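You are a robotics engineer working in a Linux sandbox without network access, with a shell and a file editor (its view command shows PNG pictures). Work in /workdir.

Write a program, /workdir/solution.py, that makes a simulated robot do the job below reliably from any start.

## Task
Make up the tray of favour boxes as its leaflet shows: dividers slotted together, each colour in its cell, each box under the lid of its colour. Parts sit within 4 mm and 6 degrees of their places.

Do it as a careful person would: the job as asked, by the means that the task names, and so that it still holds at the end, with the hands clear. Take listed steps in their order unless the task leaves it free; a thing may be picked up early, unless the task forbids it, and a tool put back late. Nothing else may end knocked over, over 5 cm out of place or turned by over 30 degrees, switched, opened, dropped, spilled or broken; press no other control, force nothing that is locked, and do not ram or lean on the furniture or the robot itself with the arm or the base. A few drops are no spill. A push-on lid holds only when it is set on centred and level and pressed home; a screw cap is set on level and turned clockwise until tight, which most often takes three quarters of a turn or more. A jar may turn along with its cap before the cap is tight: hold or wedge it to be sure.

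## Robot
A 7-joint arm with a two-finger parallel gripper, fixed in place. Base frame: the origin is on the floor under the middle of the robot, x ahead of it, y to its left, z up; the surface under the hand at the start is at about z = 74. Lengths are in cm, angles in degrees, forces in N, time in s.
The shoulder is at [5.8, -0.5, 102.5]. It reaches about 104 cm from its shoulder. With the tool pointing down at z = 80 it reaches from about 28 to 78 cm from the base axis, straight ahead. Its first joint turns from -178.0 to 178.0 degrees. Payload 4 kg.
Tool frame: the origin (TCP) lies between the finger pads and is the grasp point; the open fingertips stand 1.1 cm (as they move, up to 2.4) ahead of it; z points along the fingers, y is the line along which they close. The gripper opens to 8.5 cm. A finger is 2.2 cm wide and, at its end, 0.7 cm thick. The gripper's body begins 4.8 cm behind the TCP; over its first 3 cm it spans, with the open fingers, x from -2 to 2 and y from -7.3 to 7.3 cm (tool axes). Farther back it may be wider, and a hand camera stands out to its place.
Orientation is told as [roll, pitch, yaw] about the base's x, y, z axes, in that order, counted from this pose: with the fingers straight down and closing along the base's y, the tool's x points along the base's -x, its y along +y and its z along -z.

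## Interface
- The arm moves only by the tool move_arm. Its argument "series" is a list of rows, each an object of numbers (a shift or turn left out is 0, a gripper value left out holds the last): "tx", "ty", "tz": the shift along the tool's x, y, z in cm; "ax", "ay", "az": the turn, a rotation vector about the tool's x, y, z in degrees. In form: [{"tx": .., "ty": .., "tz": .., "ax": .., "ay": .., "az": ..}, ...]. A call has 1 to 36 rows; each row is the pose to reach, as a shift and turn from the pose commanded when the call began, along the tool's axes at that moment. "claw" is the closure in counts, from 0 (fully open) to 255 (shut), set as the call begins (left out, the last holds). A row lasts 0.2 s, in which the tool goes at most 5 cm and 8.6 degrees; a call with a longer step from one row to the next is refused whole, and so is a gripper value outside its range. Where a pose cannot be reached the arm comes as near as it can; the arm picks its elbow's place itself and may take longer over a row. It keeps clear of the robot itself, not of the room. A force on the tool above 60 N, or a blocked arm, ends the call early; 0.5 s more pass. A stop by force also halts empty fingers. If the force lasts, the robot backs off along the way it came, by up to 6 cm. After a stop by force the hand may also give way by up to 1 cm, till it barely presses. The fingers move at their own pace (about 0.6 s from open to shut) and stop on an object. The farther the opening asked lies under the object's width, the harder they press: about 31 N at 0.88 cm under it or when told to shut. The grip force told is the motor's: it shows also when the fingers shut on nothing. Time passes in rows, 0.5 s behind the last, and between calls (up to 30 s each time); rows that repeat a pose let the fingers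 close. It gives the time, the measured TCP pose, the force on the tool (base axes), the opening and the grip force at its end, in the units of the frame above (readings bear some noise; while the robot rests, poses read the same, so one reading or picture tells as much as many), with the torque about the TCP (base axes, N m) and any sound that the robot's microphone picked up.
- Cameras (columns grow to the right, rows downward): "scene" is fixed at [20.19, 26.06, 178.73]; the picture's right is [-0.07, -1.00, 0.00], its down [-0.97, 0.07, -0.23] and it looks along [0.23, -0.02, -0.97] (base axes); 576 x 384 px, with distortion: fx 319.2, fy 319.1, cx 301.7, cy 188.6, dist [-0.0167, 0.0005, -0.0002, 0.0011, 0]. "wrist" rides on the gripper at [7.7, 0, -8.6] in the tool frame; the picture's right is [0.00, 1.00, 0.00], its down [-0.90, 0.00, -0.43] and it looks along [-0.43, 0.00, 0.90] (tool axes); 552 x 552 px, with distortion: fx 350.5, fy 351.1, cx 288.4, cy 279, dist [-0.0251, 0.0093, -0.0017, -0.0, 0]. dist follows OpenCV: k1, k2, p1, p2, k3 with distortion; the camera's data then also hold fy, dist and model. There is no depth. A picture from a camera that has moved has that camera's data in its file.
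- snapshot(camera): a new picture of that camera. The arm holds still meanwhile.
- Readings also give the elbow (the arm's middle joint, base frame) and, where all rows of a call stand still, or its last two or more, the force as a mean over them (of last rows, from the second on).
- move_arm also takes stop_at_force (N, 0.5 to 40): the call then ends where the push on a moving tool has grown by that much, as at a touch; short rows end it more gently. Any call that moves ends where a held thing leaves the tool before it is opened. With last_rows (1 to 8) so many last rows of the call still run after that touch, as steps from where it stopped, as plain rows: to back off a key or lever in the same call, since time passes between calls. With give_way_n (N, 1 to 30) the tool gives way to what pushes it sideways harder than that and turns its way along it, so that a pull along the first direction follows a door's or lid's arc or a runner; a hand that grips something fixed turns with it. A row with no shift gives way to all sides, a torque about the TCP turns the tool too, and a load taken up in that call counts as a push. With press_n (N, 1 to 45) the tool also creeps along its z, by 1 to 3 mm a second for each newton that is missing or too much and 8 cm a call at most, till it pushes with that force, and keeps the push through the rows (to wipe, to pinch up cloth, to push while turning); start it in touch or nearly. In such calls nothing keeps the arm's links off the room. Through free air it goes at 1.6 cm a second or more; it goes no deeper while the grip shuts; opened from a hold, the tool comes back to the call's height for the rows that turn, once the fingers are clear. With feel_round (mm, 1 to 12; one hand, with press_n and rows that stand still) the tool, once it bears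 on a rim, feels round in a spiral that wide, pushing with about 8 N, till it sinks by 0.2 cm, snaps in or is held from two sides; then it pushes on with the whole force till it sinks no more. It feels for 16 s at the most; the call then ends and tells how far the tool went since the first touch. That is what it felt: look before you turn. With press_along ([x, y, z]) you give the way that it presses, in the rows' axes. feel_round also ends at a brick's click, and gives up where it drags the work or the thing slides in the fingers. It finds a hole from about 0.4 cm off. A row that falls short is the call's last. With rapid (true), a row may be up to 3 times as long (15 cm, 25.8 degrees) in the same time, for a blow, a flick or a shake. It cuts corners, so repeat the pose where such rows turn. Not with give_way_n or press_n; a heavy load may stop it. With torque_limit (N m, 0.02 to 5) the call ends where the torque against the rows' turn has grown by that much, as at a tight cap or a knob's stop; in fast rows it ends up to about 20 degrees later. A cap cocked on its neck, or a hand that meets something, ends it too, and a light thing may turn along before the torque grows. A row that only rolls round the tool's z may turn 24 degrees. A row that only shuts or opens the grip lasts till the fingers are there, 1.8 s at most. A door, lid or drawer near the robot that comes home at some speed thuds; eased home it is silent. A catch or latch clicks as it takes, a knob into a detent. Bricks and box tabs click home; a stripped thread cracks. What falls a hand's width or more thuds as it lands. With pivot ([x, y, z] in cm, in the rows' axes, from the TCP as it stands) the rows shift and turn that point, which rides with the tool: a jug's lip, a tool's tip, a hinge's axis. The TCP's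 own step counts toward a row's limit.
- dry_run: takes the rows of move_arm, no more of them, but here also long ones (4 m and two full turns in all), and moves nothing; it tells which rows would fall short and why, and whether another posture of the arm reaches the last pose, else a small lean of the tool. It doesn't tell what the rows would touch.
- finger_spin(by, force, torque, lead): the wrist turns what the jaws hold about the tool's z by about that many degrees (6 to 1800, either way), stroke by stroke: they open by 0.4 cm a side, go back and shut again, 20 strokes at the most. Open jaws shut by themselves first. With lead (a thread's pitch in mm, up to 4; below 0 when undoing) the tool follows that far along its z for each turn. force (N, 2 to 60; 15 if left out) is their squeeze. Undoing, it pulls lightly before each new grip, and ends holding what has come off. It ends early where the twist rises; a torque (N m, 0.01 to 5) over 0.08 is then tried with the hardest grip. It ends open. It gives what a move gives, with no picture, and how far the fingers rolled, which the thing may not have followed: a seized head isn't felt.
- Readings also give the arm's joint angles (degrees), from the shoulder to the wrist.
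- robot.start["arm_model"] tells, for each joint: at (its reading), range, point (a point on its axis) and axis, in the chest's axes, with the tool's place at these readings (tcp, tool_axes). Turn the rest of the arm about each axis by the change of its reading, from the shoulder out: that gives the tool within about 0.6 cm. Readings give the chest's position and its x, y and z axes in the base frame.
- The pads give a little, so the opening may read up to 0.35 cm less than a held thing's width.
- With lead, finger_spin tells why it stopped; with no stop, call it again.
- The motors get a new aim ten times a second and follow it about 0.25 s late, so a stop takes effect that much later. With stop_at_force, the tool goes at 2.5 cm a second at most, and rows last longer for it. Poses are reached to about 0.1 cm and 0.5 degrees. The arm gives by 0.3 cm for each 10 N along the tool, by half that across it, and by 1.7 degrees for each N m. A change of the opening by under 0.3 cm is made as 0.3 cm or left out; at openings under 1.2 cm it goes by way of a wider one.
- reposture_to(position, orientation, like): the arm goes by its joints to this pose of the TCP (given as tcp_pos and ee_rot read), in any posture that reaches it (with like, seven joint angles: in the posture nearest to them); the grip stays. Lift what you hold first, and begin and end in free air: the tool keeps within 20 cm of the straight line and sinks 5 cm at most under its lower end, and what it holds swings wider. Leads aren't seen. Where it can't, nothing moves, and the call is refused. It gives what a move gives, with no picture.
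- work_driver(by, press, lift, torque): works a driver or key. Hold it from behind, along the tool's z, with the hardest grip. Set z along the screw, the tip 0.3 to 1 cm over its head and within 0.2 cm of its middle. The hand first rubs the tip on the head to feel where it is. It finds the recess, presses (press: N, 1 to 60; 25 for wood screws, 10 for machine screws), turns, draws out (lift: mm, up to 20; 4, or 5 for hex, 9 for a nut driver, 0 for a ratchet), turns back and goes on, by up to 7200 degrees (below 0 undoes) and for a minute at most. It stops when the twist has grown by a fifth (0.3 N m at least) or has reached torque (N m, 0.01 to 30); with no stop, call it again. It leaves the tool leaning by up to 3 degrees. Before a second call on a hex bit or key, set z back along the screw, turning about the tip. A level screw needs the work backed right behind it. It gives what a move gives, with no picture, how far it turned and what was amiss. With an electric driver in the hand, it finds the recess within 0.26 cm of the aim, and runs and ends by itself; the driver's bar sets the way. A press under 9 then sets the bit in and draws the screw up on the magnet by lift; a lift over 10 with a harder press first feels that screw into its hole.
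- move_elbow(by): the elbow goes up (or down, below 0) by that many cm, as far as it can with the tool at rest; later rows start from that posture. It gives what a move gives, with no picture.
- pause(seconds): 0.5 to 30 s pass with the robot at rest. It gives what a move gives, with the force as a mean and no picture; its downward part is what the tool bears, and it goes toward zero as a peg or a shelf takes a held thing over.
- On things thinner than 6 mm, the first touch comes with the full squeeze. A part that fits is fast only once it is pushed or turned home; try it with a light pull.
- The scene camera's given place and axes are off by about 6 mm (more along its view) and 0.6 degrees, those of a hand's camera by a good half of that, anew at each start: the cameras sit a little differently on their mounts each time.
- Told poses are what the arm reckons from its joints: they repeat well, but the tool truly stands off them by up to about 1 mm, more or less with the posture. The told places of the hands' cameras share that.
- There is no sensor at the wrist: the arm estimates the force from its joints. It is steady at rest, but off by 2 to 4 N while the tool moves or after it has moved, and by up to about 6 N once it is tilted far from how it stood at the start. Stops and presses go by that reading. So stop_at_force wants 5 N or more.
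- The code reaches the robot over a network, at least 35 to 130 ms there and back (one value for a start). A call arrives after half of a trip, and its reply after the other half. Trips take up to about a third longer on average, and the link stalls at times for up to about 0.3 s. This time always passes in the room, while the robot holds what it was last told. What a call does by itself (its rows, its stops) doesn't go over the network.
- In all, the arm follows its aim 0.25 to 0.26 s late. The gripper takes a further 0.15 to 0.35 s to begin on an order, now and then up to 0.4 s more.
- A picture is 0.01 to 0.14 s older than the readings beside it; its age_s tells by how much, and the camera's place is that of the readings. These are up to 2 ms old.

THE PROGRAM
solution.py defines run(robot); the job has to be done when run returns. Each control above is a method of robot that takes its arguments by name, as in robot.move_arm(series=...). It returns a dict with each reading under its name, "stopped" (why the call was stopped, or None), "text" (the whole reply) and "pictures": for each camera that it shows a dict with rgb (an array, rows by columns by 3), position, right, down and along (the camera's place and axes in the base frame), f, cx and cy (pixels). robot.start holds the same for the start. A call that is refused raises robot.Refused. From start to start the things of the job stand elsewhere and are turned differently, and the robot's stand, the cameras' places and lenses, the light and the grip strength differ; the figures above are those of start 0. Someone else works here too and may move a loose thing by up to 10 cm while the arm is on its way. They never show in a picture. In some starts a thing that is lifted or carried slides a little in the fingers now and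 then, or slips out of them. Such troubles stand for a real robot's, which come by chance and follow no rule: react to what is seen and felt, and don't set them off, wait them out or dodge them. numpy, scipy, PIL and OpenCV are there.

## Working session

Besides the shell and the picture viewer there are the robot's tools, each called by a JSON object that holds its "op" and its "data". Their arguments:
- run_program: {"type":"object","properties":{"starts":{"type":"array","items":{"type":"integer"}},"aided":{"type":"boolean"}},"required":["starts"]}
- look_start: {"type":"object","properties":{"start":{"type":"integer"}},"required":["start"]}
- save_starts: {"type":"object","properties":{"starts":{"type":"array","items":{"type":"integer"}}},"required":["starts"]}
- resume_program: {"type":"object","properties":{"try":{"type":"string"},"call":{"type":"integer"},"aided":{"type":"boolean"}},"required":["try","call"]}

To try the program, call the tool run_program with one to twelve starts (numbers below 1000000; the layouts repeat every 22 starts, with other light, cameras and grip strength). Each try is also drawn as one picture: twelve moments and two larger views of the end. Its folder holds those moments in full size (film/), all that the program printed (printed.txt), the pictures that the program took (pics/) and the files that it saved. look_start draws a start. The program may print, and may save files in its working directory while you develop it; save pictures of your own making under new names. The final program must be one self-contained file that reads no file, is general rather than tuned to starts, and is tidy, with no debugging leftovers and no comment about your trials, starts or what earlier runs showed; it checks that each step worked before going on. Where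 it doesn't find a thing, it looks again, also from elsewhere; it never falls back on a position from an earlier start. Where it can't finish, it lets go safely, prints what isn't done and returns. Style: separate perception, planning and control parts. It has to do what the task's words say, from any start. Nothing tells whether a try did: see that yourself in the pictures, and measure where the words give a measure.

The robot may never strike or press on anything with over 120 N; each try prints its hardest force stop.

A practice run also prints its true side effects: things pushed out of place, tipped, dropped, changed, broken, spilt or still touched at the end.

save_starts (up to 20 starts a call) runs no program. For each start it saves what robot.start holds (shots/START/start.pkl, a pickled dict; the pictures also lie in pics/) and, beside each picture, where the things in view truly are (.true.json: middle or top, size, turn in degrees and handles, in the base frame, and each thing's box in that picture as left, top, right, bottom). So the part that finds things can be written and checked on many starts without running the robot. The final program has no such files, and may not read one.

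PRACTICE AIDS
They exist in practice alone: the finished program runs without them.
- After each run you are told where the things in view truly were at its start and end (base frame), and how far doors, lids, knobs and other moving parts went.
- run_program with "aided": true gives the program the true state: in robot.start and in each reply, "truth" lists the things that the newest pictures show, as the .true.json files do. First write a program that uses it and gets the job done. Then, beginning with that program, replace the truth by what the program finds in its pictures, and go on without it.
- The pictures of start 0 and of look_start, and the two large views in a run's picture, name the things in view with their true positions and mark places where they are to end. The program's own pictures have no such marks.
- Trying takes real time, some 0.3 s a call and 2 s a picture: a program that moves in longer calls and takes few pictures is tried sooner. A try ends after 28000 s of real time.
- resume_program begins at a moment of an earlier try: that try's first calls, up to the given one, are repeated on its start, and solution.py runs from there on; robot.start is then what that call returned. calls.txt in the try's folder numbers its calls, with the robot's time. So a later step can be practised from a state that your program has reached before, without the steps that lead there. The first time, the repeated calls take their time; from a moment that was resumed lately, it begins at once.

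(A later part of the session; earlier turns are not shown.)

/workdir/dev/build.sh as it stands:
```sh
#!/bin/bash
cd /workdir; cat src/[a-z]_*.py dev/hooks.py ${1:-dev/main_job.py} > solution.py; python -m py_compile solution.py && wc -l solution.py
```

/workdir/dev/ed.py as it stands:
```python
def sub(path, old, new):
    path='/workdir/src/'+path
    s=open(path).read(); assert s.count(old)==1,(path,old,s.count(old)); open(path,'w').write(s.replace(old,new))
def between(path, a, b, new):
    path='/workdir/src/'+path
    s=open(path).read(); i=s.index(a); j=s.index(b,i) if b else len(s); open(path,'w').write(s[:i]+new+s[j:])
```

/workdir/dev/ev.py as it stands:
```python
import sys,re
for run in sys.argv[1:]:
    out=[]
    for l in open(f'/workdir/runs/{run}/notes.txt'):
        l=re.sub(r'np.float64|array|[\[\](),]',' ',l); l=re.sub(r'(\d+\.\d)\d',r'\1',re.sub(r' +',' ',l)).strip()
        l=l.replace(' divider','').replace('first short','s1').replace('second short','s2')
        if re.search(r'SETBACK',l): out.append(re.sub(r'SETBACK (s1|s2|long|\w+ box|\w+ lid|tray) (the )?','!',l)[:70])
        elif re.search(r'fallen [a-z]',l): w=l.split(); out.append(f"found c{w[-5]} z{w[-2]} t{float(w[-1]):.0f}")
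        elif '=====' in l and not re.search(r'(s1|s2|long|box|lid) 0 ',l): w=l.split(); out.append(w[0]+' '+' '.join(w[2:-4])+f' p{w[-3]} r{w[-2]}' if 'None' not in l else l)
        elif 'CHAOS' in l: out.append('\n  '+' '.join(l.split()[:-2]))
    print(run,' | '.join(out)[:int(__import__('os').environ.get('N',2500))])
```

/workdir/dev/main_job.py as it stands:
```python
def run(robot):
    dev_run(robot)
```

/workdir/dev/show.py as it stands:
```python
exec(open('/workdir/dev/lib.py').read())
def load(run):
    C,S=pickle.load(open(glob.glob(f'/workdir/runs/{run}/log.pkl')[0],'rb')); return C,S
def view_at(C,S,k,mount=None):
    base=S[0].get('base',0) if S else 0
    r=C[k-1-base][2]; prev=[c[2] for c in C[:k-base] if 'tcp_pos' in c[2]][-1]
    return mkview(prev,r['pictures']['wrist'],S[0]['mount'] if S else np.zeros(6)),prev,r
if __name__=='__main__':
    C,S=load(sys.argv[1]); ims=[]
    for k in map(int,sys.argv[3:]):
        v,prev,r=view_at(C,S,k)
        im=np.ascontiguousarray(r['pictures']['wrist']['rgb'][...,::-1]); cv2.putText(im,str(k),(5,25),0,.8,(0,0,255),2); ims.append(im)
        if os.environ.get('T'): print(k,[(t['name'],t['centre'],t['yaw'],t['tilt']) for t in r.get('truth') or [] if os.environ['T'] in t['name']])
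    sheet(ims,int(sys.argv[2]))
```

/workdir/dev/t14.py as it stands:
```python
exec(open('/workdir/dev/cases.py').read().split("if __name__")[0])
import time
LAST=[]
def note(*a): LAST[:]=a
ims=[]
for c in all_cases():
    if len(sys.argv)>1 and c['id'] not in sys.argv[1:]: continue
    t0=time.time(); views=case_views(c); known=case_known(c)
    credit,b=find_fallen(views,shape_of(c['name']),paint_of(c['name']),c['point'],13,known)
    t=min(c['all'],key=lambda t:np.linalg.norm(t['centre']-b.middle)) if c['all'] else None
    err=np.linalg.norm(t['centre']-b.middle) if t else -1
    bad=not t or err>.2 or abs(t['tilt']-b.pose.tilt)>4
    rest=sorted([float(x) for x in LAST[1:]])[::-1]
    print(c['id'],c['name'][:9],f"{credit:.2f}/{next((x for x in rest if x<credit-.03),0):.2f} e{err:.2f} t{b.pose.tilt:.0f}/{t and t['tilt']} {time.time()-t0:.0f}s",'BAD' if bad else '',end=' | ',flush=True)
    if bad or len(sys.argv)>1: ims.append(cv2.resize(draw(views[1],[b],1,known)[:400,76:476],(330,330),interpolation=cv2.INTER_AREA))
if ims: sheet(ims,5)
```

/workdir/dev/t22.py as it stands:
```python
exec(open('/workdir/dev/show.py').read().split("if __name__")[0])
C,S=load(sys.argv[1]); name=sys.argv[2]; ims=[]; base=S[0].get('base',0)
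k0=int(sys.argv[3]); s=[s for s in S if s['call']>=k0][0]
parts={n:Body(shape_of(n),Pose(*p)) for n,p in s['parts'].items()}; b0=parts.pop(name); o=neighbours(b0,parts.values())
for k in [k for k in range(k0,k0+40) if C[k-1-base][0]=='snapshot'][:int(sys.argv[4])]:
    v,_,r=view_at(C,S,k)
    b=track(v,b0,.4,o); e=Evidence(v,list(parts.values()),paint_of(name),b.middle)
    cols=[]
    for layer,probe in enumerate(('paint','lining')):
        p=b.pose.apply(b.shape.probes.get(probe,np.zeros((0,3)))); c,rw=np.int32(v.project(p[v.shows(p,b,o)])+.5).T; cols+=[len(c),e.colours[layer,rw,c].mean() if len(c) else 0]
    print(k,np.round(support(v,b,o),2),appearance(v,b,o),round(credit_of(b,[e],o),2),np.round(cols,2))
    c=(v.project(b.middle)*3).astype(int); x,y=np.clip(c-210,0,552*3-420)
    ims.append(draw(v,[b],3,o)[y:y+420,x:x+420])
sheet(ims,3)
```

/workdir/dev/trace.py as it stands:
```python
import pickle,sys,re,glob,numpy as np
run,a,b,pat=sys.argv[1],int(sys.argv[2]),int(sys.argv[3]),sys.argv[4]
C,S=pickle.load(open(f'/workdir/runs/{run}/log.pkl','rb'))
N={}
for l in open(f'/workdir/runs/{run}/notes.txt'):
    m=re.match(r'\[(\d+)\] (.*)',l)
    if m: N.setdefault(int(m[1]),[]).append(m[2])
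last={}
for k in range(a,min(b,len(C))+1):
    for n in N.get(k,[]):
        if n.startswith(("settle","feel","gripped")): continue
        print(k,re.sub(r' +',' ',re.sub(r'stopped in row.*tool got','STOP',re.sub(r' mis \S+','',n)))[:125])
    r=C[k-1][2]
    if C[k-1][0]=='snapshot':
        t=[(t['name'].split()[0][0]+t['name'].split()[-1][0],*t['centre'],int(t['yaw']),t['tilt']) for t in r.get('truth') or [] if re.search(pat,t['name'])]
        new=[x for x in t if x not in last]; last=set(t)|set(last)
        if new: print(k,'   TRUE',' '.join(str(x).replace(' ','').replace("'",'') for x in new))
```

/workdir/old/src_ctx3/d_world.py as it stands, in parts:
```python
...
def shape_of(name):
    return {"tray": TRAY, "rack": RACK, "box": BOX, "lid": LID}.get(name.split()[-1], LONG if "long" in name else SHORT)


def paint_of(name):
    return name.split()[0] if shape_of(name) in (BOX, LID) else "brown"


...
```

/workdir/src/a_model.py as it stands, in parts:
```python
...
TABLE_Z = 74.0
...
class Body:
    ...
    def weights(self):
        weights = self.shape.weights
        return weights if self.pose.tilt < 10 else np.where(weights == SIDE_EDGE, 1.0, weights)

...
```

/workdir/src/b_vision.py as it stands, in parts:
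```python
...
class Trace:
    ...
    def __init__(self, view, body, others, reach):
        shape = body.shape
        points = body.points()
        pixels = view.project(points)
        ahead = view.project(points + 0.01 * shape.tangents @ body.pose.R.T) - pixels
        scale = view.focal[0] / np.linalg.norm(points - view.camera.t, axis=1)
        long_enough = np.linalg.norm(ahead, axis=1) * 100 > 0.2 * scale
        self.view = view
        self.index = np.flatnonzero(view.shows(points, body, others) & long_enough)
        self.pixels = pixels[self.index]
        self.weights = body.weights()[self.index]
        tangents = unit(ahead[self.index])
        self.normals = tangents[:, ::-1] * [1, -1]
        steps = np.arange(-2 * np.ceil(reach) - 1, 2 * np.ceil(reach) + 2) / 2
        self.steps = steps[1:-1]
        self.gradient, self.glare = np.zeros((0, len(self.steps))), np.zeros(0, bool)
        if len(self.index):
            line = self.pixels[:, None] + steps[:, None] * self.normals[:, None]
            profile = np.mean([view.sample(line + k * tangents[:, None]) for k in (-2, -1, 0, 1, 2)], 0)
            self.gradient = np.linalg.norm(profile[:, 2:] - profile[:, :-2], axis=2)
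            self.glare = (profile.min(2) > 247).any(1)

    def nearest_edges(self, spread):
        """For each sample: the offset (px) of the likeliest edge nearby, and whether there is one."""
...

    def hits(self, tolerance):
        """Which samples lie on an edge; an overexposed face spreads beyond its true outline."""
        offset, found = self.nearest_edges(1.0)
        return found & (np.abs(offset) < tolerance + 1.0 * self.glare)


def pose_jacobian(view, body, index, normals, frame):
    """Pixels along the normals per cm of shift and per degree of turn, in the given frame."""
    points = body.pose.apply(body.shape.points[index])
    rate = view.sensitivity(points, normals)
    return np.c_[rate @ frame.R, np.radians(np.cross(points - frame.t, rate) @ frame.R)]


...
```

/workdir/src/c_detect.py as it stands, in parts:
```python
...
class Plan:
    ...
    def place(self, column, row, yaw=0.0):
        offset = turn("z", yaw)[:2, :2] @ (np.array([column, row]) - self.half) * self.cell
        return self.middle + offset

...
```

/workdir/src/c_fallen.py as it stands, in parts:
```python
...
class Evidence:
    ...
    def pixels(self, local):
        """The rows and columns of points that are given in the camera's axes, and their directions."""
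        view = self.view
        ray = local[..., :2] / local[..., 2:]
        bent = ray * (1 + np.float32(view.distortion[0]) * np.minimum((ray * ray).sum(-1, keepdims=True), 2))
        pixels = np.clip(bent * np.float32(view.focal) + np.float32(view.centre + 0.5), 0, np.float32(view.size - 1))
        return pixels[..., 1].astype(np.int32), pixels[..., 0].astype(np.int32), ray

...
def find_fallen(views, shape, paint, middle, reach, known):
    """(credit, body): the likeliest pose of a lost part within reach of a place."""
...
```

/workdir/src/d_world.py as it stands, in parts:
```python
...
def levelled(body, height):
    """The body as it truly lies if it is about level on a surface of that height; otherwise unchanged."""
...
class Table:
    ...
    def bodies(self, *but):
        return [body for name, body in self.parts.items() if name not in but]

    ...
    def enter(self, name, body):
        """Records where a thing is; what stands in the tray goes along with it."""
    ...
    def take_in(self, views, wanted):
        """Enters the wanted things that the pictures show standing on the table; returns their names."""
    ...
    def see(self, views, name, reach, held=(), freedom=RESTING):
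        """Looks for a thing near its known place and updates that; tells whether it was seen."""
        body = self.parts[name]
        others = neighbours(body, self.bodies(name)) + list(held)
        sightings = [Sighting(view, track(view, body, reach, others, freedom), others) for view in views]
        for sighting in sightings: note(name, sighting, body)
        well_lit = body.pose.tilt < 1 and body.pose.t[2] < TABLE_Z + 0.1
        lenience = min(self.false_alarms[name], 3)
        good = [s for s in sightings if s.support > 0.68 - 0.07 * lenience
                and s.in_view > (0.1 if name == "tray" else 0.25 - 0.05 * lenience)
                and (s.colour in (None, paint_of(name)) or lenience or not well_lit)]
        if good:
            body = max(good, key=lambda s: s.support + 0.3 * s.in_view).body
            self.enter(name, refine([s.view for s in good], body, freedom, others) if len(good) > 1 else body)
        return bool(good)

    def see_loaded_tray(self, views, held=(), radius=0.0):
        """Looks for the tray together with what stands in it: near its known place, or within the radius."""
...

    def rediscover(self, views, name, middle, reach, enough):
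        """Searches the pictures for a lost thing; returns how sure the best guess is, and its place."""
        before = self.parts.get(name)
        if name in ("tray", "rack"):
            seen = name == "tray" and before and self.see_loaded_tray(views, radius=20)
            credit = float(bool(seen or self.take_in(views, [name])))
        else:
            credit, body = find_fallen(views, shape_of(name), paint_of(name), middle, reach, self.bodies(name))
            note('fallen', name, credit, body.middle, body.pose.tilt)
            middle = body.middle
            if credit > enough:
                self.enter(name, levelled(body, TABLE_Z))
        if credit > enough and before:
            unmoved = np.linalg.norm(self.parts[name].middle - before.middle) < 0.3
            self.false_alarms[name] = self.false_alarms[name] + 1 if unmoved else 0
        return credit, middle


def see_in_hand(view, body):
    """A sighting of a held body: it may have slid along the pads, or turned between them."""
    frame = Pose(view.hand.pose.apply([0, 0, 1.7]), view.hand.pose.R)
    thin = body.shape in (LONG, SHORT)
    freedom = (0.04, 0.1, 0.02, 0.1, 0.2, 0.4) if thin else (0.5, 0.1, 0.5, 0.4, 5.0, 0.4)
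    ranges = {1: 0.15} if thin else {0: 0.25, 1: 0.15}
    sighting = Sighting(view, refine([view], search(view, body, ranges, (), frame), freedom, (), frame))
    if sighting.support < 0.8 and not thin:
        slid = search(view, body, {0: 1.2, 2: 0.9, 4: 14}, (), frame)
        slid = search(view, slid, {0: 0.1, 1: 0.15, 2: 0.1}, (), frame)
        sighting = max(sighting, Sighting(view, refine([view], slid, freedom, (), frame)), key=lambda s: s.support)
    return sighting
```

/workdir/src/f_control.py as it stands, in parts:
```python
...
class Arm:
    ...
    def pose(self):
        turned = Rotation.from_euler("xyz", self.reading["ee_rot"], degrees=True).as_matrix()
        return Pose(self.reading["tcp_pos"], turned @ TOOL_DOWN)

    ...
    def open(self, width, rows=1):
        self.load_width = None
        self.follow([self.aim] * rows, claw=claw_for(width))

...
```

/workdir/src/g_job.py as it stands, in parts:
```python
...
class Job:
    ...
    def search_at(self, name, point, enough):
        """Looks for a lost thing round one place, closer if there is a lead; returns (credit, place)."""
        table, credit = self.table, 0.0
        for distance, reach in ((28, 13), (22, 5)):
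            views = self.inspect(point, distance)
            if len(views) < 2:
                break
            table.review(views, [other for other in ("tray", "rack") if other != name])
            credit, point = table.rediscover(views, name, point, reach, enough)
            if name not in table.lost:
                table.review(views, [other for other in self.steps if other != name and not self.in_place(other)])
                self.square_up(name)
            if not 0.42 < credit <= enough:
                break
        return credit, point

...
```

```bash
cd /workdir && python - <<'EOF'
exec(open('/workdir/dev/ed.py').read())
between('b_vision.py','    def hits(','\n\ndef pose_jacobian','''    def hits(self, tolerance):
        """How well each sample lies on an edge (0 to 1).

        An overexposed face spreads beyond its true outline, and blur merges the two edges of a thin rim.
        """
        offset, found = self.nearest_edges(1.0)
        hit = found & (np.abs(offset) < tolerance + 1.0 * self.glare)
        distance, nearest = cKDTree(self.lines).query(self.lines, 2)
        twin = nearest[:, 1] % len(hit)
        merged = (distance[:, 1] < 0.3) & (np.abs(((self.pixels[twin] - self.pixels) * self.normals).sum(1)) < 3.5)
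        return np.maximum(hit, 0.7 * (merged & hit[twin]))
''')
sub('b_vision.py','''        self.weights = body.weights()[self.index]
''','''        self.weights = body.weights()[self.index]
        self.lines = np.c_[shape.points, np.abs(shape.tangents)][self.index]
''')
sub('d_world.py','s.support > 0.68 - 0.07 * lenience','s.support > 0.7 - 0.07 * lenience')
between('d_world.py','    def rediscover(','def see_in_hand','''    def rediscover(self, views, name, middle, reach, enough):
        """Searches the pictures for a lost thing; returns how sure the best guess is, and its place."""
        before = self.parts.get(name)
        if name in ("tray", "rack"):
            if not (name == "tray" and before and self.see_loaded_tray(views, radius=20)):
                self.take_in(views, [name])
            credit, body = float(name not in self.lost), self.parts.get(name)
        else:
            credit, body = find_fallen(views, shape_of(name), paint_of(name), middle, reach, self.bodies(name))
            note('fallen', name, credit, body.middle, body.pose.tilt)
        unmoved = (before and np.linalg.norm(body.middle - before.middle) < 0.3
                   and abs(body.pose.tilt - before.pose.tilt) < 6)
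        if credit > enough - 0.25 * bool(unmoved):
            self.false_alarms[name] = self.false_alarms[name] + 1 if unmoved else 0
            self.enter(name, levelled(body, TABLE_Z))
        return credit, body.middle if body else middle


''')
sub('g_job.py','''            if not 0.42 < credit <= enough:
''','''            if name not in table.lost or credit < 0.42:
''')
EOF
python dev/t22.py 017_start29 "red box" 316 6 | cut -c1-80; python dev/t14.py
```

```text
316 [0.55 1.  ] ('red', 0.9691800078420313) 0.31 [ 0.  0. 56.  1.]
319 [0. 0.] (None, inf) 0.0 [0 0 0 0]
326 [0.88 1.  ] ('yellow', 8.476903735225749) 0.41 [25.   0.7 31.   1. ]
328 [0.82 1.  ] ('red', 0.8812352823655265) 0.43 [24.    0.97 31.    1.  ]
330 [0.87 1.  ] ('red', 1.4863410973451017) 0.48 [24.    0.98 31.    0.99]
332 [0.9 1. ] ('red', 3.5946061491368857) 0.49 [25.    0.99 31.    1.  ]
12.0 red lid 0.79/0.67 e0.09 t0/0 9s  | 12.1 white lid 0.68/0.60 e0.04 t0/0 7s  | 12.2 green lid 0.82/0.60 e0.10 t180/180 7s  | 12.3 pink lid 0.78/0.61 e0.08 t1/0 7s  | 12.4 yellow li 0.80/0.57 e-1.00 t179/None 7s BAD | 13.0 red lid 0.71/0.57 e0.03 t0/0 7s  | 13.1 white lid 0.81/0.64 e0.06 t0/0 6s  | 13.2 green lid 0.81/0.63 e0.08 t179/180 6s  | 13.3 pink lid 0.76/0.56 e0.08 t21/22 8s  | 13.4 yellow li 0.70/0.64 e0.06 t78/78 7s  | 13.5 blue lid 0.79/0.68 e0.08 t1/0 6s  | 14.0 red lid 0.78/0.57 e0.11 t0/0 7s  | 14.1 white lid 0.74/0.56 e0.08 t1/0 7s  | 14.2 green lid 0.82/0.63 e0.06 t0/0 7s  | 14.3 pink lid 0.82/0.67 e0.09 t0/0 7s  | 14.4 yellow li 0.80/0.68 e0.09 t18/18 7s  | 14.5 blue lid 0.75/0.57 e0.04 t29/29 7s  | 15.0 long divi 0.75/-82.00 e0.16 t78/75 7s  | 15.1 first sho 0.80/-38.00 e0.17 t16/17 7s  | 15.2 second sh 0.82/-18.00 e0.16 t15/15 7s  | 15.3 red box 0.79/0.70 e0.20 t90/90 7s BAD | 15.4 white box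 0.78/0.62 e0.16 t1/0 7s  | 15.5 red lid 0.78/0.65 e0.26 t1/0 6s BAD | 15.6 white lid 0.75/0.64 e0.12 t1/0 7s  | 15.7 pink lid 0.71/0.55 e0.20 t0/0 8s BAD | 17.0 long divi 0.70/-93.00 e0.04 t91/90 7s  | 17.1 red box 0.74/0.53 e0.11 t1/0 7s  | 17.2 red lid 0.78/0.57 e0.03 t18/18 6s  | 17.3 white lid 0.81/0.70 e0.02 t150/150 8s  | 17.4 pink lid 0.75/0.64 e-1.00 t0/None 7s BAD | 18.0 second sh 0.70/-53.00 e0.13 t108/107 6s  | 18.1 yellow bo 0.77/0.46 e0.04 t0/0 6s  | 18.2 white box 0.68/0.43 e0.04 t90/90 6s  | 18.3 blue box 0.79/0.57 e0.06 t68/67 6s  | 18.4 pink box 0.76/0.65 e0.04 t0/0 6s  | 18.5 white lid 0.80/0.63 e0.08 t0/0 6s  | 
```

```bash
cd /workdir && python - <<'EOF'
exec(open('/workdir/dev/ed.py').read())
between('b_vision.py','    def hits(','\n\ndef pose_jacobian','''    def hits(self, tolerance):
        """How well each sample lies on an edge (0 to 1).

        An overexposed face spreads beyond its true outline, and often one edge of a thin rim is lost.
        """
        offset, found = self.nearest_edges(1.0)
        hit = found & (np.abs(offset) < tolerance + 1.0 * self.glare)
        distance, nearest = cKDTree(self.lines).query(self.lines, 2)
        return np.maximum(hit, 0.7 * (distance[:, 1] < 0.3) * hit[nearest[:, 1] % len(hit)])
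''')
EOF
python dev/t22.py 017_start29 "red box" 316 1 | cut -c1-80
for r in "017_start23 48 72" "017_start30 92 103" ; do set -- $r; awk -v a=$2 -v b=$3 '{n=substr($1,2,length($1)-2)+0; if(n>=a&&n<=b) print}' runs/$1/notes.txt | grep -v settle | cut -c1-150; python dev/trace.py $1 $2 $3 'long' | grep TRUE; done
```

```text
316 [0.71 1.  ] ('red', 0.9691800078420313) 0.38 [ 0.  0. 56.  1.]
[48] loaded tray 0.97 [ 0.02  0.02 -0.01] 0.05 1 [0.24, 0.24, 0.29, 0.31, 0.32, 0.32, 0.35, 0.43, 0.6, 0.71, 0.75, 0.77, 0.92, 0.92, 0.92, 0.92, 0.97,
[48] rack sup 0.79 view 0.83 brown mis 0.6 at [70.82 18.69 74.  ] yaw 91.8 d [-0.03 -0.07  0.  ] r [-0.   -0.   -0.12]
[48] rack sup 0.85 view 0.51 brown mis 0.4 at [70.8 18.7 74. ] yaw 91.7 d [-0.05 -0.07 -0.  ] r [-0.   0.  -0.2]
[48] rack sup 0.84 view 0.49 brown mis 0.6 at [70.82 18.68 74.  ] yaw 91.9 d [-0.03 -0.09  0.  ] r [-0.  0.  0.]
[48] rack sup 0.85 view 0.88 brown mis 0.7 at [70.82 18.67 74.  ] yaw 91.9 d [-0.03 -0.1   0.  ] r [-0.   -0.01 -0.04]
[48] fallen 0.72 0.73
[48] slots 1558 -95
[48] fallen long divider 0.73 [61.19 15.88 75.71] 89.87
[48] first short divider sup 0.95 view 1.00 brown mis 0.6 at [67.05 18.54 75.  ] yaw 91.7 d [-0.02  0.05 -0.  ] r [-0.   -0.   -0.16]
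[48] first short divider sup 1.00 view 1.00 brown mis 0.7 at [67.01 18.56 75.  ] yaw 91.7 d [-0.06  0.07  0.  ] r [ 0.   -0.   -0.13]
[48] first short divider sup 0.99 view 0.80 brown mis 0.6 at [67.03 18.56 75.  ] yaw 91.8 d [-0.04  0.07  0.  ] r [ 0.   -0.   -0.03]
[48] first short divider sup 1.00 view 1.00 brown mis 0.4 at [67.05 18.54 75.  ] yaw 91.7 d [-0.02  0.06  0.  ] r [ 0.   -0.   -0.16]
[48] second short divider sup 0.92 view 1.00 brown mis 0.4 at [70.86 18.65 75.  ] yaw 91.7 d [-0.01 -0.05 -0.  ] r [-0.   -0.   -0.27]
[48] second short divider sup 1.00 view 0.76 brown mis 0.7 at [70.81 18.65 75.  ] yaw 91.7 d [-0.05 -0.05 -0.  ] r [-0.   -0.   -0.24]
[48] second short divider sup 0.99 view 0.59 brown mis 0.6 at [70.83 18.69 75.  ] yaw 91.8 d [-0.03 -0.01  0.  ] r [ 0.  -0.  -0.1]
[48] second short divider sup 1.00 view 1.00 brown mis 0.3 at [70.86 18.66 75.  ] yaw 91.7 d [-0.   -0.04 -0.  ] r [ 0.   -0.   -0.19]
[48] yellow box sup 0.78 view 1.00 yellow mis 0.9 at [65.33 30.46 74.  ] yaw 4.8 d [-0.03  0.   -0.  ] r [-0.    0.    0.39]
[48] yellow box sup 0.88 view 0.98 yellow mis 1.3 at [65.3  30.47 74.  ] yaw 4.8 d [-0.06  0.01 -0.  ] r [-0.   -0.    0.43]
[48] yellow box sup 0.00 view 0.00 None mis inf at [65.36 30.45 74.  ] yaw 4.4 d [0. 0. 0.] r [0. 0. 0.]
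[48] yellow box sup 0.90 view 0.54 yellow mis 0.7 at [65.35 30.46 74.  ] yaw 4.7 d [-0.01  0.01 -0.  ] r [-0.   -0.    0.35]
[48] blue box sup 0.71 view 0.75 blue mis 0.8 at [44.07 11.36 74.  ] yaw 37.3 d [ 0.03 -0.06 -0.  ] r [-0.   -0.   -0.14]
[48] blue box sup 0.72 view 0.99 blue mis 0.5 at [44.02 11.41 74.  ] yaw 37.4 d [-0.01 -0.01 -0.  ] r [-0.    0.   -0.09]
[48] blue box sup 0.71 view 1.00 blue mis 0.5 at [44.02 11.33 74.  ] yaw 36.8 d [-0.01 -0.09 -0.  ] r [-0.    0.   -0.59]
[48] blue box sup 1.00 view 0.60 blue mis 0.7 at [44.05 11.36 74.  ] yaw 37.1 d [ 0.01 -0.06 -0.  ] r [ 0.   -0.   -0.35]
[48] red lid sup 0.99 view 1.00 red mis 0.2 at [45.88 24.79 74.  ] yaw 36.6 d [-0.01 -0.01  0.  ] r [0.   0.   0.12]
[48] red lid sup 0.94 view 1.00 red mis 0.2 at [45.9  24.82 74.  ] yaw 36.4 d [ 0.01  0.02 -0.  ] r [ 0.   0.  -0.1]
[48] red lid sup 1.00 view 1.00 red mis 0.1 at [45.87 24.77 74.  ] yaw 36.7 d [-0.02 -0.03 -0.  ] r [-0.    0.    0.13]
[48] red lid sup 0.00 view 0.00 None mis inf at [45.89 24.8  74.  ] yaw 36.5 d [0. 0. 0.] r [0. 0. 0.]
[48] yellow lid sup 0.00 view 0.00 None mis inf at [50.33 -5.87 74.  ] yaw 61.8 d [0. 0. 0.] r [0. 0. 0.]
[48] yellow lid sup 1.00 view 0.16 None mis inf at [50.34 -5.78 74.  ] yaw 61.5 d [ 0.01  0.1  -0.  ] r [-0.    0.   -0.31]
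[48] yellow lid sup 0.95 view 1.00 yellow mis 0.3 at [50.36 -5.82 74.  ] yaw 62.1 d [0.03 0.06 0.  ] r [-0.    0.    0.33]
[48] yellow lid sup 0.99 view 0.87 yellow mis 0.3 at [50.33 -5.83 74.  ] yaw 61.8 d [0.   0.05 0.  ] r [-0.    0.    0.06]
[48] pink lid sup 1.00 view 0.47 pink mis 0.1 at [59.99  0.06 74.  ] yaw 57.1 d [-0.   -0.01  0.  ] r [-0.   -0.    0.13]
[48] pink lid sup 0.94 view 0.71 pink mis 0.1 at [59.97  0.08 74.  ] yaw 57.0 d [-0.01  0.02  0.  ] r [-0.    0.    0.08]
[48] pink lid sup 0.98 view 1.00 pink mis 0.1 at [59.98  0.03 74.  ] yaw 57.1 d [-0.   -0.04  0.  ] r [-0.    0.    0.16]
[48] pink lid sup 0.97 view 1.00 pink mis 0.2 at [59.97  0.02 74.  ] yaw 56.9 d [-0.01 -0.05  0.  ] r [-0.   -0.   -0.06]
[48] blue lid sup 0.99 view 1.00 blue mis 0.5 at [70.97  4.97 74.  ] yaw 60.0 d [0.   0.04 0.  ] r [-0.   -0.   -0.08]
[48] blue lid sup 0.00 view 0.00 None mis inf at [70.97  4.93 74.  ] yaw 60.1 d [0. 0. 0.] r [0. 0. 0.]
[48] blue lid sup 0.99 view 1.00 blue mis 0.5 at [70.97  4.96 74.  ] yaw 60.3 d [0.   0.03 0.  ] r [-0.   -0.    0.26]
[48] blue lid sup 0.91 view 1.00 blue mis 0.4 at [70.96  4.95 74.  ] yaw 60.0 d [-0.01  0.02  0.  ] r [-0.   -0.   -0.02]
[48] ===== long divider (2, array([88.74,  8.71, -7.87]), 3.0)
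[52] long divider sup 0.92 view 0.70 brown mis 0.6 at [62.32 15.83 75.71] yaw -91.2 d [ 0.02 -0.03 -0.  ] r [-0.   -0.    0.11]
[54] feel True [-0.04  0.01  0.08] [-0.7, -0.4, 0.7]
[55] gripped 2.2 16.9
[58] in hand sup 0.84 view 0.53 brown mis 0.5 at [71.62 41.55 80.68] yaw 8.7 d [-0.03  0.03 -0.01] r [0.01 0.03 0.39]
[60] feel True [-0.   -0.01  0.11] [0.0, 0.4, 1.8]
[62] ===== long divider (1, array([-171.28,    0.  ,  -55.  ]), np.float64(3.52))
[65] long divider sup 0.94 view 1.00 brown mis 0.6 at [71.7  41.46 78.21] yaw 8.1 d [ 0.04 -0.13  0.01] r [-0.    0.   -0.61]
[68] feel True [ 0.04 -0.05 -0.  ] [-0.9, 0.1, 0.5]
[69] gripped 0.29 38.2
[70] STOP move_arm stopped in row 1: the held thing left the tool; the commanded pose is now the measured one
[70] SETBACK long divider the jaws are empty
48    TRUE (ld,61.1,15.8,75.7,-91,90)
58    TRUE (ld,71.8,40.4,80.7,8,90)
65    TRUE (ld,71.8,40.4,78.2,8,90)
[92] ===== long divider (1, array([-172.21,    0.  ,  -55.  ]), np.float64(3.52))
[96] long divider sup 0.96 view 0.85 brown mis 0.4 at [34.58 30.48 78.19] yaw -171.9 d [ 0.12 -0.1  -0.01] r [-0.   -0.    0.35]
[100] feel True [ 0.08 -0.04  0.06] [-1.2, -2.4, 0.7]
[101] SETBACK long divider the jaws are empty
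96    TRUE (ld,34.7,29.4,78.2,-172,90)
```

```bash
cd /workdir && dev/build.sh && rm -rf runs/00* runs/01[01]_* 2>/dev/null; ls runs | wc -l
```

```text
2262 solution.py
30
```

{"op": "run_program", "data": {"starts": [29,50,53,56,57,58,59,60,61,62], "aided": true}}

```text
start 29: the program ran to its end; ended at 654 s after 390 calls; force stops 0; side effects: none; picture: runs/018_start29/film.png
truly, at the start (base frame, cm): brown favour tray middle [37.9, 46.5, 75.2], turned 121.0 degrees; long slotted divider middle [61.9, 41.0, 76.1], turned -47.0 degrees; short slotted divider middle [56.3, 35.8, 76.1], turned -47.0 degrees; short slotted divider middle [59.1, 38.4, 76.1], turned -47.0 degrees; red favour box middle [48.3, 31.5, 76.0], turned 112.0 degrees; red favour box lid middle [55.0, 8.5, 74.8], turned 67.0 degrees; yellow favour box middle [38.4, 27.8, 76.0], turned 54.0 degrees; yellow favour box lid middle [76.2, 23.7, 74.8], turned -59.0 degrees; green favour box middle [30.5, 60.0, 76.0], turned 18.0 degrees; green favour box lid middle [49.6, 20.7, 74.8], turned 163.0 degrees; pink favour box middle [46.5, 55.3, 76.0], turned -119.0 degrees; pink favour box lid middle [72.1, 32.9, 74.8], turned 34.0 degrees; blue favour box middle [25.5, 40.3, 76.0], turned 130.0 degrees; blue favour box lid middle [73.4, 11.9, 74.8], turned 107.0 degrees; white favour box middle [21.1, 53.3, 76.0], turned -7.0 degrees; white favour box lid middle [61.5, 22.8, 74.8], turned -100.0 degrees
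truly, at the end (base frame, cm): brown favour tray middle [42.6, 43.3, 75.2], turned 122.0 degrees; short slotted divider middle [41.2, 45.6, 75.4], turned 32.0 degrees; red favour box lid middle [42.1, 49.3, 77.7], turned 122.0 degrees; yellow favour box lid middle [44.9, 44.7, 77.7], turned 32.0 degrees; green favour box lid middle [47.8, 40.1, 77.7], turned -58.0 degrees; pink favour box lid middle [37.6, 46.4, 77.7], turned 32.0 degrees; blue favour box middle [40.5, 41.8, 76.3], turned 122.0 degrees; blue favour box lid middle [40.4, 41.8, 77.7], turned 122.0 degrees; white favour box middle [43.3, 37.1, 76.3], turned -59.0 degrees; white favour box lid middle [43.3, 37.2, 77.7], turned -59.0 degrees; divider rack middle [59.0, 38.3, 74.7], turned -47.0 degrees; favour tray leaflet middle [76.5, 57.3, 87.3], turned -38.0 degrees
DONE {'long divider': 3}

start 50: the program ran to its end; ended at 688 s after 406 calls; force stops 0; side effects: none; picture: runs/018_start50/film.png
truly, at the start (base frame, cm): brown favour tray middle [50.6, 30.8, 75.2], turned -44.0 degrees; long slotted divider middle [65.7, 42.5, 76.1], turned -51.0 degrees; short slotted divider middle [59.8, 37.8, 76.1], turned -51.0 degrees; short slotted divider middle [62.8, 40.1, 76.1], turned -51.0 degrees; red favour box middle [46.8, 63.5, 76.0], turned 129.0 degrees; red favour box lid middle [61.1, 15.4, 74.8], turned -135.0 degrees; yellow favour box middle [36.8, 40.4, 76.0], turned -45.0 degrees; yellow favour box lid middle [79.7, 15.0, 74.8], turned 162.0 degrees; green favour box middle [37.3, 29.1, 76.0], turned -3.0 degrees; green favour box lid middle [67.8, 7.0, 74.8], turned -143.0 degrees; pink favour box middle [35.2, 52.4, 76.0], turned -146.0 degrees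; pink favour box lid middle [42.7, 21.2, 74.8], turned -67.0 degrees; blue favour box middle [26.4, 40.3, 76.0], turned -15.0 degrees; blue favour box lid middle [67.9, 29.0, 74.8], turned 46.0 degrees; white favour box middle [52.5, 45.2, 76.0], turned -84.0 degrees; white favour box lid middle [47.8, 13.1, 74.8], turned -75.0 degrees
truly, at the end (base frame, cm): brown favour tray middle [50.5, 30.8, 75.2], turned -45.0 degrees; short slotted divider middle [48.7, 32.7, 75.4], turned 45.0 degrees; red favour box lid middle [48.6, 36.6, 77.7], turned -135.0 degrees; yellow favour box lid middle [52.5, 32.8, 77.7], turned 135.0 degrees; green favour box lid middle [56.4, 28.9, 77.7], turned 135.0 degrees; pink favour box lid middle [44.9, 32.7, 77.7], turned -45.0 degrees; blue favour box lid middle [48.7, 29.0, 77.7], turned 45.0 degrees; white favour box lid middle [52.6, 25.1, 77.7], turned -45.0 degrees; divider rack middle [62.7, 40.1, 74.7], turned -51.0 degrees; favour tray leaflet middle [73.6, 61.5, 87.3], turned -43.0 degrees
DONE {'first short divider': 1, 'red box': 1, 'green box': 1}

start 53: the program ran to its end; ended at 583 s after 339 calls; force stops 0; side effects: none; picture: runs/018_start53/film.png
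truly, at the start (base frame, cm): brown favour tray middle [48.9, 8.6, 75.2], turned 140.0 degrees; long slotted divider middle [64.4, 33.3, 76.1], turned -31.0 degrees; short slotted divider middle [60.5, 26.8, 76.1], turned -31.0 degrees; short slotted divider middle [62.4, 30.1, 76.1], turned -31.0 degrees; red favour box middle [39.1, 35.1, 76.0], turned 150.0 degrees; red favour box lid middle [84.5, 16.5, 74.8], turned 40.0 degrees; yellow favour box middle [48.9, 27.6, 76.0], turned -21.0 degrees; yellow favour box lid middle [72.4, -12.8, 74.8], turned 142.0 degrees; green favour box middle [31.7, 31.6, 76.0], turned -115.0 degrees; green favour box lid middle [76.9, 22.4, 74.8], turned 2.0 degrees; pink favour box middle [44.0, 46.3, 76.0], turned -37.0 degrees; pink favour box lid middle [63.3, 16.2, 74.8], turned -46.0 degrees; blue favour box middle [24.9, 38.9, 76.0], turned 84.0 degrees; blue favour box lid middle [70.6, 10.7, 74.8], turned 172.0 degrees; white favour box middle [55.2, 20.0, 76.0], turned -66.0 degrees; white favour box lid middle [73.3, 0.3, 74.8], turned -12.0 degrees
truly, at the end (base frame, cm): brown favour tray middle [49.1, 9.2, 75.2], turned 141.0 degrees; long slotted divider middle [49.2, 9.3, 75.4], turned -39.0 degrees; red favour box lid middle [46.7, 14.8, 77.7], turned 51.0 degrees; yellow favour box lid middle [51.0, 11.3, 77.7], turned 141.0 degrees; green favour box lid middle [55.2, 7.8, 77.7], turned -39.0 degrees; pink favour box lid middle [43.3, 10.6, 77.7], turned -39.0 degrees; blue favour box lid middle [47.5, 7.1, 77.7], turned -129.0 degrees; white favour box lid middle [51.7, 3.7, 77.7], turned -39.0 degrees; divider rack middle [62.4, 30.1, 74.7], turned -31.0 degrees
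DONE {}

start 56: the program ran to its end; ended at 610 s after 353 calls; force stops 0; side effects: none; picture: runs/018_start56/film.png
truly, at the start (base frame, cm): brown favour tray middle [41.3, 35.1, 75.2], turned -42.0 degrees; long slotted divider middle [52.6, 49.4, 76.1], turned -54.0 degrees; short slotted divider middle [46.5, 44.9, 76.1], turned -54.0 degrees; short slotted divider middle [49.5, 47.2, 76.1], turned -54.0 degrees; red favour box middle [31.4, 47.4, 76.0], turned 167.0 degrees; red favour box lid middle [36.7, 21.3, 74.8], turned 108.0 degrees; yellow favour box middle [22.5, 43.3, 76.0], turned 2.0 degrees; yellow favour box lid middle [76.7, 29.7, 74.8], turned 50.0 degrees; green favour box middle [38.8, 54.1, 76.0], turned 73.0 degrees; green favour box lid middle [56.4, 22.6, 74.8], turned -83.0 degrees; pink favour box middle [10.5, 47.9, 76.0], turned 130.0 degrees; pink favour box lid middle [69.8, 16.4, 74.8], turned 82.0 degrees; blue favour box middle [26.9, 56.7, 76.0], turned -74.0 degrees; blue favour box lid middle [62.2, 31.2, 74.8], turned -118.0 degrees; white favour box middle [23.3, 64.6, 76.0], turned 108.0 degrees; white favour box lid middle [27.5, 30.6, 74.8], turned 32.0 degrees
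truly, at the end (base frame, cm): brown favour tray middle [41.3, 35.4, 75.2], turned -42.0 degrees; short slotted divider middle [39.3, 37.2, 75.4], turned -132.0 degrees; red favour box lid middle [39.1, 41.1, 77.7], turned 137.0 degrees; yellow favour box lid middle [43.2, 37.4, 77.7], turned 137.0 degrees; green favour box lid middle [47.3, 33.7, 77.7], turned -132.0 degrees; pink favour box lid middle [35.5, 37.1, 77.7], turned 137.0 degrees; blue favour box lid middle [39.5, 33.5, 77.7], turned -132.0 degrees; white favour box lid middle [43.6, 29.8, 77.7], turned 48.0 degrees; divider rack middle [49.5, 47.2, 74.7], turned -54.0 degrees; favour tray leaflet middle [67.6, 58.6, 87.3], turned -40.0 degrees
DONE {'yellow lid': 1}

start 57: the program ran to its end; ended at 608 s after 376 calls; force stops 0; side effects: none; picture: runs/018_start57/film.png
truly, at the start (base frame, cm): brown favour tray middle [44.5, 29.7, 75.2], turned -45.0 degrees; long slotted divider middle [60.5, 45.3, 76.1], turned -55.0 degrees; short slotted divider middle [54.3, 41.0, 76.1], turned -55.0 degrees; short slotted divider middle [57.4, 43.1, 76.1], turned -55.0 degrees; red favour box middle [30.6, 39.7, 76.0], turned 52.0 degrees; red favour box lid middle [25.2, 31.8, 74.8], turned 42.0 degrees; yellow favour box middle [42.0, 56.3, 76.0], turned -141.0 degrees; yellow favour box lid middle [78.6, 14.9, 74.8], turned 64.0 degrees; green favour box middle [64.2, 16.2, 76.0], turned 9.0 degrees; green favour box lid middle [48.4, 11.4, 74.8], turned -56.0 degrees; pink favour box middle [20.6, 41.6, 76.0], turned 167.0 degrees; pink favour box lid middle [66.9, 30.6, 74.8], turned 10.0 degrees; blue favour box middle [34.9, 48.2, 76.0], turned 46.0 degrees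; blue favour box lid middle [71.6, 7.3, 74.8], turned 15.0 degrees; white favour box middle [40.2, 18.1, 76.0], turned -120.0 degrees; white favour box lid middle [61.0, 1.0, 74.8], turned -74.0 degrees
truly, at the end (base frame, cm): brown favour tray middle [44.7, 29.9, 75.2], turned -45.0 degrees; short slotted divider middle [42.8, 31.9, 75.4], turned -135.0 degrees; red favour box lid middle [42.9, 35.7, 77.7], turned 45.0 degrees; yellow favour box lid middle [46.6, 31.9, 77.7], turned 45.0 degrees; green favour box lid middle [50.4, 28.0, 77.7], turned -135.0 degrees; pink favour box lid middle [39.1, 31.9, 77.7], turned 45.0 degrees; blue favour box middle [42.9, 28.0, 76.3], turned 45.0 degrees; blue favour box lid middle [42.9, 28.0, 77.7], turned 45.0 degrees; white favour box lid middle [46.7, 24.2, 77.7], turned -45.0 degrees; divider rack middle [57.4, 43.2, 74.7], turned -54.0 degrees; favour tray leaflet middle [63.9, 62.4, 87.3], turned -43.0 degrees
DONE {'green box': 1, 'pink lid': 1}

start 58: the program ran to its end; ended at 569 s after 345 calls; force stops 0; side effects: none; picture: runs/018_start58/film.png
truly, at the start (base frame, cm): brown favour tray middle [48.5, 20.2, 75.2], turned -135.0 degrees; long slotted divider middle [60.3, 37.5, 76.1], turned -46.0 degrees; short slotted divider middle [54.8, 32.2, 76.1], turned -46.0 degrees; short slotted divider middle [57.6, 34.8, 76.1], turned -46.0 degrees; red favour box middle [39.9, 60.4, 76.0], turned -133.0 degrees; red favour box lid middle [69.2, 3.6, 74.8], turned 19.0 degrees; yellow favour box middle [37.1, 27.5, 76.0], turned -138.0 degrees; yellow favour box lid middle [84.4, 13.4, 74.8], turned -116.0 degrees; green favour box middle [36.1, 51.1, 76.0], turned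 -127.0 degrees; green favour box lid middle [55.9, 0.7, 74.8], turned -56.0 degrees; pink favour box middle [26.5, 34.2, 76.0], turned -64.0 degrees; pink favour box lid middle [64.7, 23.6, 74.8], turned -102.0 degrees; blue favour box middle [30.3, 41.9, 76.0], turned -115.0 degrees; blue favour box lid middle [71.2, 15.5, 74.8], turned 169.0 degrees; white favour box middle [58.4, 13.5, 76.0], turned 116.0 degrees; white favour box lid middle [71.6, 28.3, 74.8], turned 53.0 degrees
truly, at the end (base frame, cm): brown favour tray middle [48.4, 20.9, 75.2], turned -136.0 degrees; short slotted divider middle [46.5, 19.0, 75.4], turned -46.0 degrees; red favour box lid middle [54.3, 22.7, 77.7], turned 44.0 degrees; yellow favour box lid middle [50.4, 19.0, 77.7], turned -46.0 degrees; green favour box lid middle [46.4, 15.1, 77.7], turned -46.0 degrees; pink favour box lid middle [50.5, 26.6, 77.7], turned -136.0 degrees; blue favour box lid middle [46.6, 22.7, 77.7], turned -136.0 degrees; white favour box lid middle [42.6, 19.0, 77.7], turned 44.0 degrees; divider rack middle [57.5, 34.8, 74.7], turned -46.0 degrees; favour tray leaflet middle [67.7, 58.5, 87.3], turned -41.0 degrees
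DONE {}

start 59: the program ran to its end; ended at 541 s after 322 calls; force stops 0; side effects: none; picture: runs/018_start59/film.png
truly, at the start (base frame, cm): brown favour tray middle [44.5, 22.6, 75.2], turned -45.0 degrees; long slotted divider middle [49.5, 41.5, 76.1], turned -41.0 degrees; short slotted divider middle [44.5, 35.7, 76.1], turned -41.0 degrees; short slotted divider middle [47.0, 38.6, 76.1], turned -41.0 degrees; red favour box middle [25.3, 33.9, 76.0], turned 20.0 degrees; red favour box lid middle [74.8, 13.3, 74.8], turned -16.0 degrees; yellow favour box middle [11.6, 39.7, 76.0], turned 59.0 degrees; yellow favour box lid middle [42.0, 8.1, 74.8], turned -164.0 degrees; green favour box middle [36.1, 46.1, 76.0], turned 129.0 degrees; green favour box lid middle [61.7, 16.4, 74.8], turned -97.0 degrees; pink favour box middle [29.6, 54.7, 76.0], turned 139.0 degrees; pink favour box lid middle [32.1, 17.9, 74.8], turned -103.0 degrees; blue favour box middle [16.7, 31.1, 76.0], turned 120.0 degrees; blue favour box lid middle [69.0, 6.3, 74.8], turned 43.0 degrees; white favour box middle [19.2, 46.0, 76.0], turned 27.0 degrees; white favour box lid middle [50.6, 0.1, 74.8], turned -178.0 degrees
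truly, at the end (base frame, cm): brown favour tray middle [44.7, 22.7, 75.2], turned -45.0 degrees; red favour box lid middle [42.9, 28.4, 77.7], turned 45.0 degrees; yellow favour box lid middle [46.7, 24.6, 77.7], turned 135.0 degrees; green favour box lid middle [50.5, 20.7, 77.7], turned -136.0 degrees; pink favour box lid middle [39.1, 24.6, 77.7], turned -136.0 degrees; blue favour box lid middle [42.9, 20.8, 77.7], turned 45.0 degrees; white favour box lid middle [46.7, 16.9, 77.7], turned -136.0 degrees; divider rack middle [47.0, 38.6, 74.7], turned -41.0 degrees; favour tray leaflet middle [78.5, 37.6, 87.3], turned -37.0 degrees
DONE {}

start 60: the program ran to its end; ended at 576 s after 345 calls; force stops 0; side effects: none; picture: runs/018_start60/film.png
truly, at the start (base frame, cm): brown favour tray middle [45.0, 17.6, 75.2], turned 81.0 degrees; long slotted divider middle [72.0, 19.6, 76.1], turned -89.0 degrees; short slotted divider middle [64.4, 19.5, 76.1], turned -89.0 degrees; short slotted divider middle [68.2, 19.5, 76.1], turned -89.0 degrees; red favour box middle [54.5, 56.8, 76.0], turned 89.0 degrees; red favour box lid middle [54.7, 2.8, 74.8], turned 59.0 degrees; yellow favour box middle [61.6, 39.0, 76.0], turned -145.0 degrees; yellow favour box lid middle [56.5, -10.4, 74.8], turned 70.0 degrees; green favour box middle [66.4, 30.1, 76.0], turned -93.0 degrees; green favour box lid middle [74.9, -6.5, 74.8], turned -16.0 degrees; pink favour box middle [58.3, 16.6, 76.0], turned 169.0 degrees; pink favour box lid middle [43.4, -4.6, 74.8], turned 41.0 degrees; blue favour box middle [43.0, 53.0, 76.0], turned -141.0 degrees; blue favour box lid middle [66.0, -1.8, 74.8], turned 111.0 degrees; white favour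 box middle [45.4, 37.0, 76.0], turned -59.0 degrees; white favour box lid middle [53.9, -20.3, 74.8], turned -30.0 degrees
truly, at the end (base frame, cm): brown favour tray middle [45.3, 17.7, 75.2], turned 80.0 degrees; short slotted divider middle [45.8, 20.3, 75.4], turned 170.0 degrees; red favour box lid middle [49.0, 22.5, 77.7], turned 80.0 degrees; yellow favour box lid middle [48.1, 17.2, 77.7], turned 170.0 degrees; green favour box lid middle [47.1, 11.9, 77.7], turned 80.0 degrees; pink favour box lid middle [43.7, 23.4, 77.7], turned 80.0 degrees; blue favour box lid middle [42.8, 18.1, 77.7], turned 80.0 degrees; white favour box middle [41.8, 12.7, 76.3], turned -100.0 degrees; white favour box lid middle [41.8, 12.7, 77.7], turned -10.0 degrees; divider rack middle [68.2, 19.5, 74.7], turned -89.0 degrees; favour tray leaflet middle [85.7, 22.0, 87.3], turned -90.0 degrees
DONE {}

start 61: the program ran to its end; ended at 584 s after 356 calls; force stops 0; side effects: none; picture: runs/018_start61/film.png
truly, at the start (base frame, cm): brown favour tray middle [42.6, 26.5, 75.2], turned -48.0 degrees; long slotted divider middle [55.1, 41.0, 76.1], turned -73.0 degrees; short slotted divider middle [47.8, 38.8, 76.1], turned -73.0 degrees; short slotted divider middle [51.5, 39.9, 76.1], turned -73.0 degrees; red favour box middle [31.5, 20.5, 76.0], turned -70.0 degrees; red favour box lid middle [39.5, 11.0, 74.8], turned 102.0 degrees; yellow favour box middle [12.6, 41.3, 76.0], turned -142.0 degrees; yellow favour box lid middle [61.9, 27.8, 74.8], turned -137.0 degrees; green favour box middle [22.6, 29.3, 76.0], turned -131.0 degrees; green favour box lid middle [59.1, -5.2, 74.8], turned 71.0 degrees; pink favour box middle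 [30.7, 37.0, 76.0], turned -87.0 degrees; pink favour box lid middle [51.5, 5.3, 74.8], turned 119.0 degrees; blue favour box middle [35.7, 44.3, 76.0], turned -88.0 degrees; blue favour box lid middle [57.4, 14.7, 74.8], turned -118.0 degrees; white favour box middle [34.0, 59.5, 76.0], turned -43.0 degrees; white favour box lid middle [70.2, 9.8, 74.8], turned -30.0 degrees
truly, at the end (base frame, cm): brown favour tray middle [42.6, 26.6, 75.2], turned -49.0 degrees; short slotted divider middle [40.9, 28.7, 75.4], turned -139.0 degrees; red favour box lid middle [41.2, 32.5, 77.7], turned 131.0 degrees; yellow favour box lid middle [44.8, 28.3, 77.7], turned 131.0 degrees; green favour box lid middle [48.4, 24.3, 77.7], turned 41.0 degrees; pink favour box lid middle [37.2, 28.9, 77.7], turned 131.0 degrees; blue favour box lid middle [40.8, 24.8, 77.7], turned -49.0 degrees; white favour box lid middle [44.3, 20.8, 77.7], turned 40.0 degrees; divider rack middle [51.5, 39.9, 74.7], turned -73.0 degrees; favour tray leaflet middle [66.4, 55.3, 87.3], turned -43.0 degrees
DONE {'green lid': 1}

start 62: the program ran to its end; ended at 563 s after 344 calls; force stops 0; side effects: none; picture: runs/018_start62/film.png
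truly, at the start (base frame, cm): brown favour tray middle [49.1, 24.5, 75.2], turned -34.0 degrees; long slotted divider middle [57.6, 45.7, 76.1], turned -61.0 degrees; short slotted divider middle [51.0, 42.0, 76.1], turned -61.0 degrees; short slotted divider middle [54.3, 43.8, 76.1], turned -61.0 degrees; red favour box middle [36.1, 21.0, 76.0], turned -118.0 degrees; red favour box lid middle [41.9, 14.3, 74.8], turned 114.0 degrees; yellow favour box middle [34.6, 34.7, 76.0], turned -135.0 degrees; yellow favour box lid middle [68.0, -6.5, 74.8], turned 113.0 degrees; green favour box middle [29.5, 43.0, 76.0], turned 70.0 degrees; green favour box lid middle [71.9, 29.6, 74.8], turned 88.0 degrees; pink favour box middle [34.7, 59.1, 76.0], turned -120.0 degrees; pink favour box lid middle [67.0, 15.5, 74.8], turned -107.0 degrees; blue favour box middle [18.7, 39.4, 76.0], turned 178.0 degrees; blue favour box lid middle [60.9, -1.0, 74.8], turned 158.0 degrees; white favour box middle [42.3, 40.0, 76.0], turned -46.0 degrees; white favour box lid middle [58.9, 10.0, 74.8], turned -71.0 degrees
truly, at the end (base frame, cm): brown favour tray middle [49.0, 24.3, 75.2], turned -34.0 degrees; long slotted divider middle [49.0, 24.3, 75.4], turned 147.0 degrees; red favour box lid middle [46.1, 29.6, 77.7], turned 146.0 degrees; yellow favour box middle [50.7, 26.5, 76.3], turned 146.0 degrees; yellow favour box lid middle [50.7, 26.5, 77.7], turned 56.0 degrees; green favour box lid middle [55.2, 23.5, 77.7], turned 56.0 degrees; pink favour box lid middle [43.1, 25.1, 77.7], turned -34.0 degrees; blue favour box lid middle [47.5, 22.1, 77.7], turned -124.0 degrees; white favour box lid middle [52.1, 19.1, 77.7], turned -33.0 degrees; divider rack middle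 [54.3, 43.8, 74.7], turned -61.0 degrees; favour tray leaflet middle [67.6, 59.1, 87.3], turned -48.0 degrees
DONE {}
```

```bash
cd /workdir; N=700 python dev/ev.py $(ls runs | grep ^018); cat dev/moved.py | head -20
```

```text
018_start29 40 !tray is not where it should be | 61 !long has shifted | 72 !long does not sit in the fingers as it should | 265 yellow lid 1 p-10. r-0. | 315 pink lid 1 p-10. r-0.
018_start50 62 !s1 caught at the mouth of its place | 117 red box 1 p-10. r0. | 122 !fingers met something beside the red box | found c0.7 z76.0 t1 | 132 red box 1 p-20. r0. | 190 !jaws are empty | found c0.7 z75.9 t0 | 291 yellow lid 1 p-10. r0.
018_start53 197 red lid 1 p-20. r-0. | 246 green lid 1 p-10. r0.
018_start56 221 yellow lid 1 p-10. r-0. | 242 !jaws are empty | found c0.8 z74.7 t0
018_start57 133 !jaws are empty | found c0.7 z76.0 t0 | 241 yellow lid 1 p-10. r-0. | 303 !pink lid caught at the mouth of its place
018_start58 214 yellow lid 1 p-20. r-0. | 303 white lid 1 p-10. r0.
018_start59 
018_start60 88 red box 1 p-10. r-0.
018_start61 253 !jaws are empty | found c0.8 z74.8 t0
018_start62 241 green lid 1 p-10. r-0.
import pickle,glob,sys,numpy as np
for f in sorted(glob.glob('/workdir/runs/0[01]*/log.pkl')):
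    try: C,S=pickle.load(open(f,'rb'))
    except Exception: continue
    if not C or not isinstance(C[0],tuple): continue
    last={}; out=[]
    for k,c in enumerate(C):
        if c[0]!='snapshot': continue
        for t in c[2].get('truth') or []:
            n=t['name']; p=np.array(t['centre'])
            if 'short' in n: continue
            if n in last and abs(p[2]-last[n][0][2])<.1 and np.linalg.norm(p-last[n][0])>1.5 and not last[n][2]: out.append((n,last[n][1],k+1,round(float(np.linalg.norm(p-last[n][0])),1)))
            last[n]=(p,k+1,n in last and (last[n][2] or abs(p[2]-last[n][0][2])>.1))
    if out: print(f.split('/')[-2],out)
```

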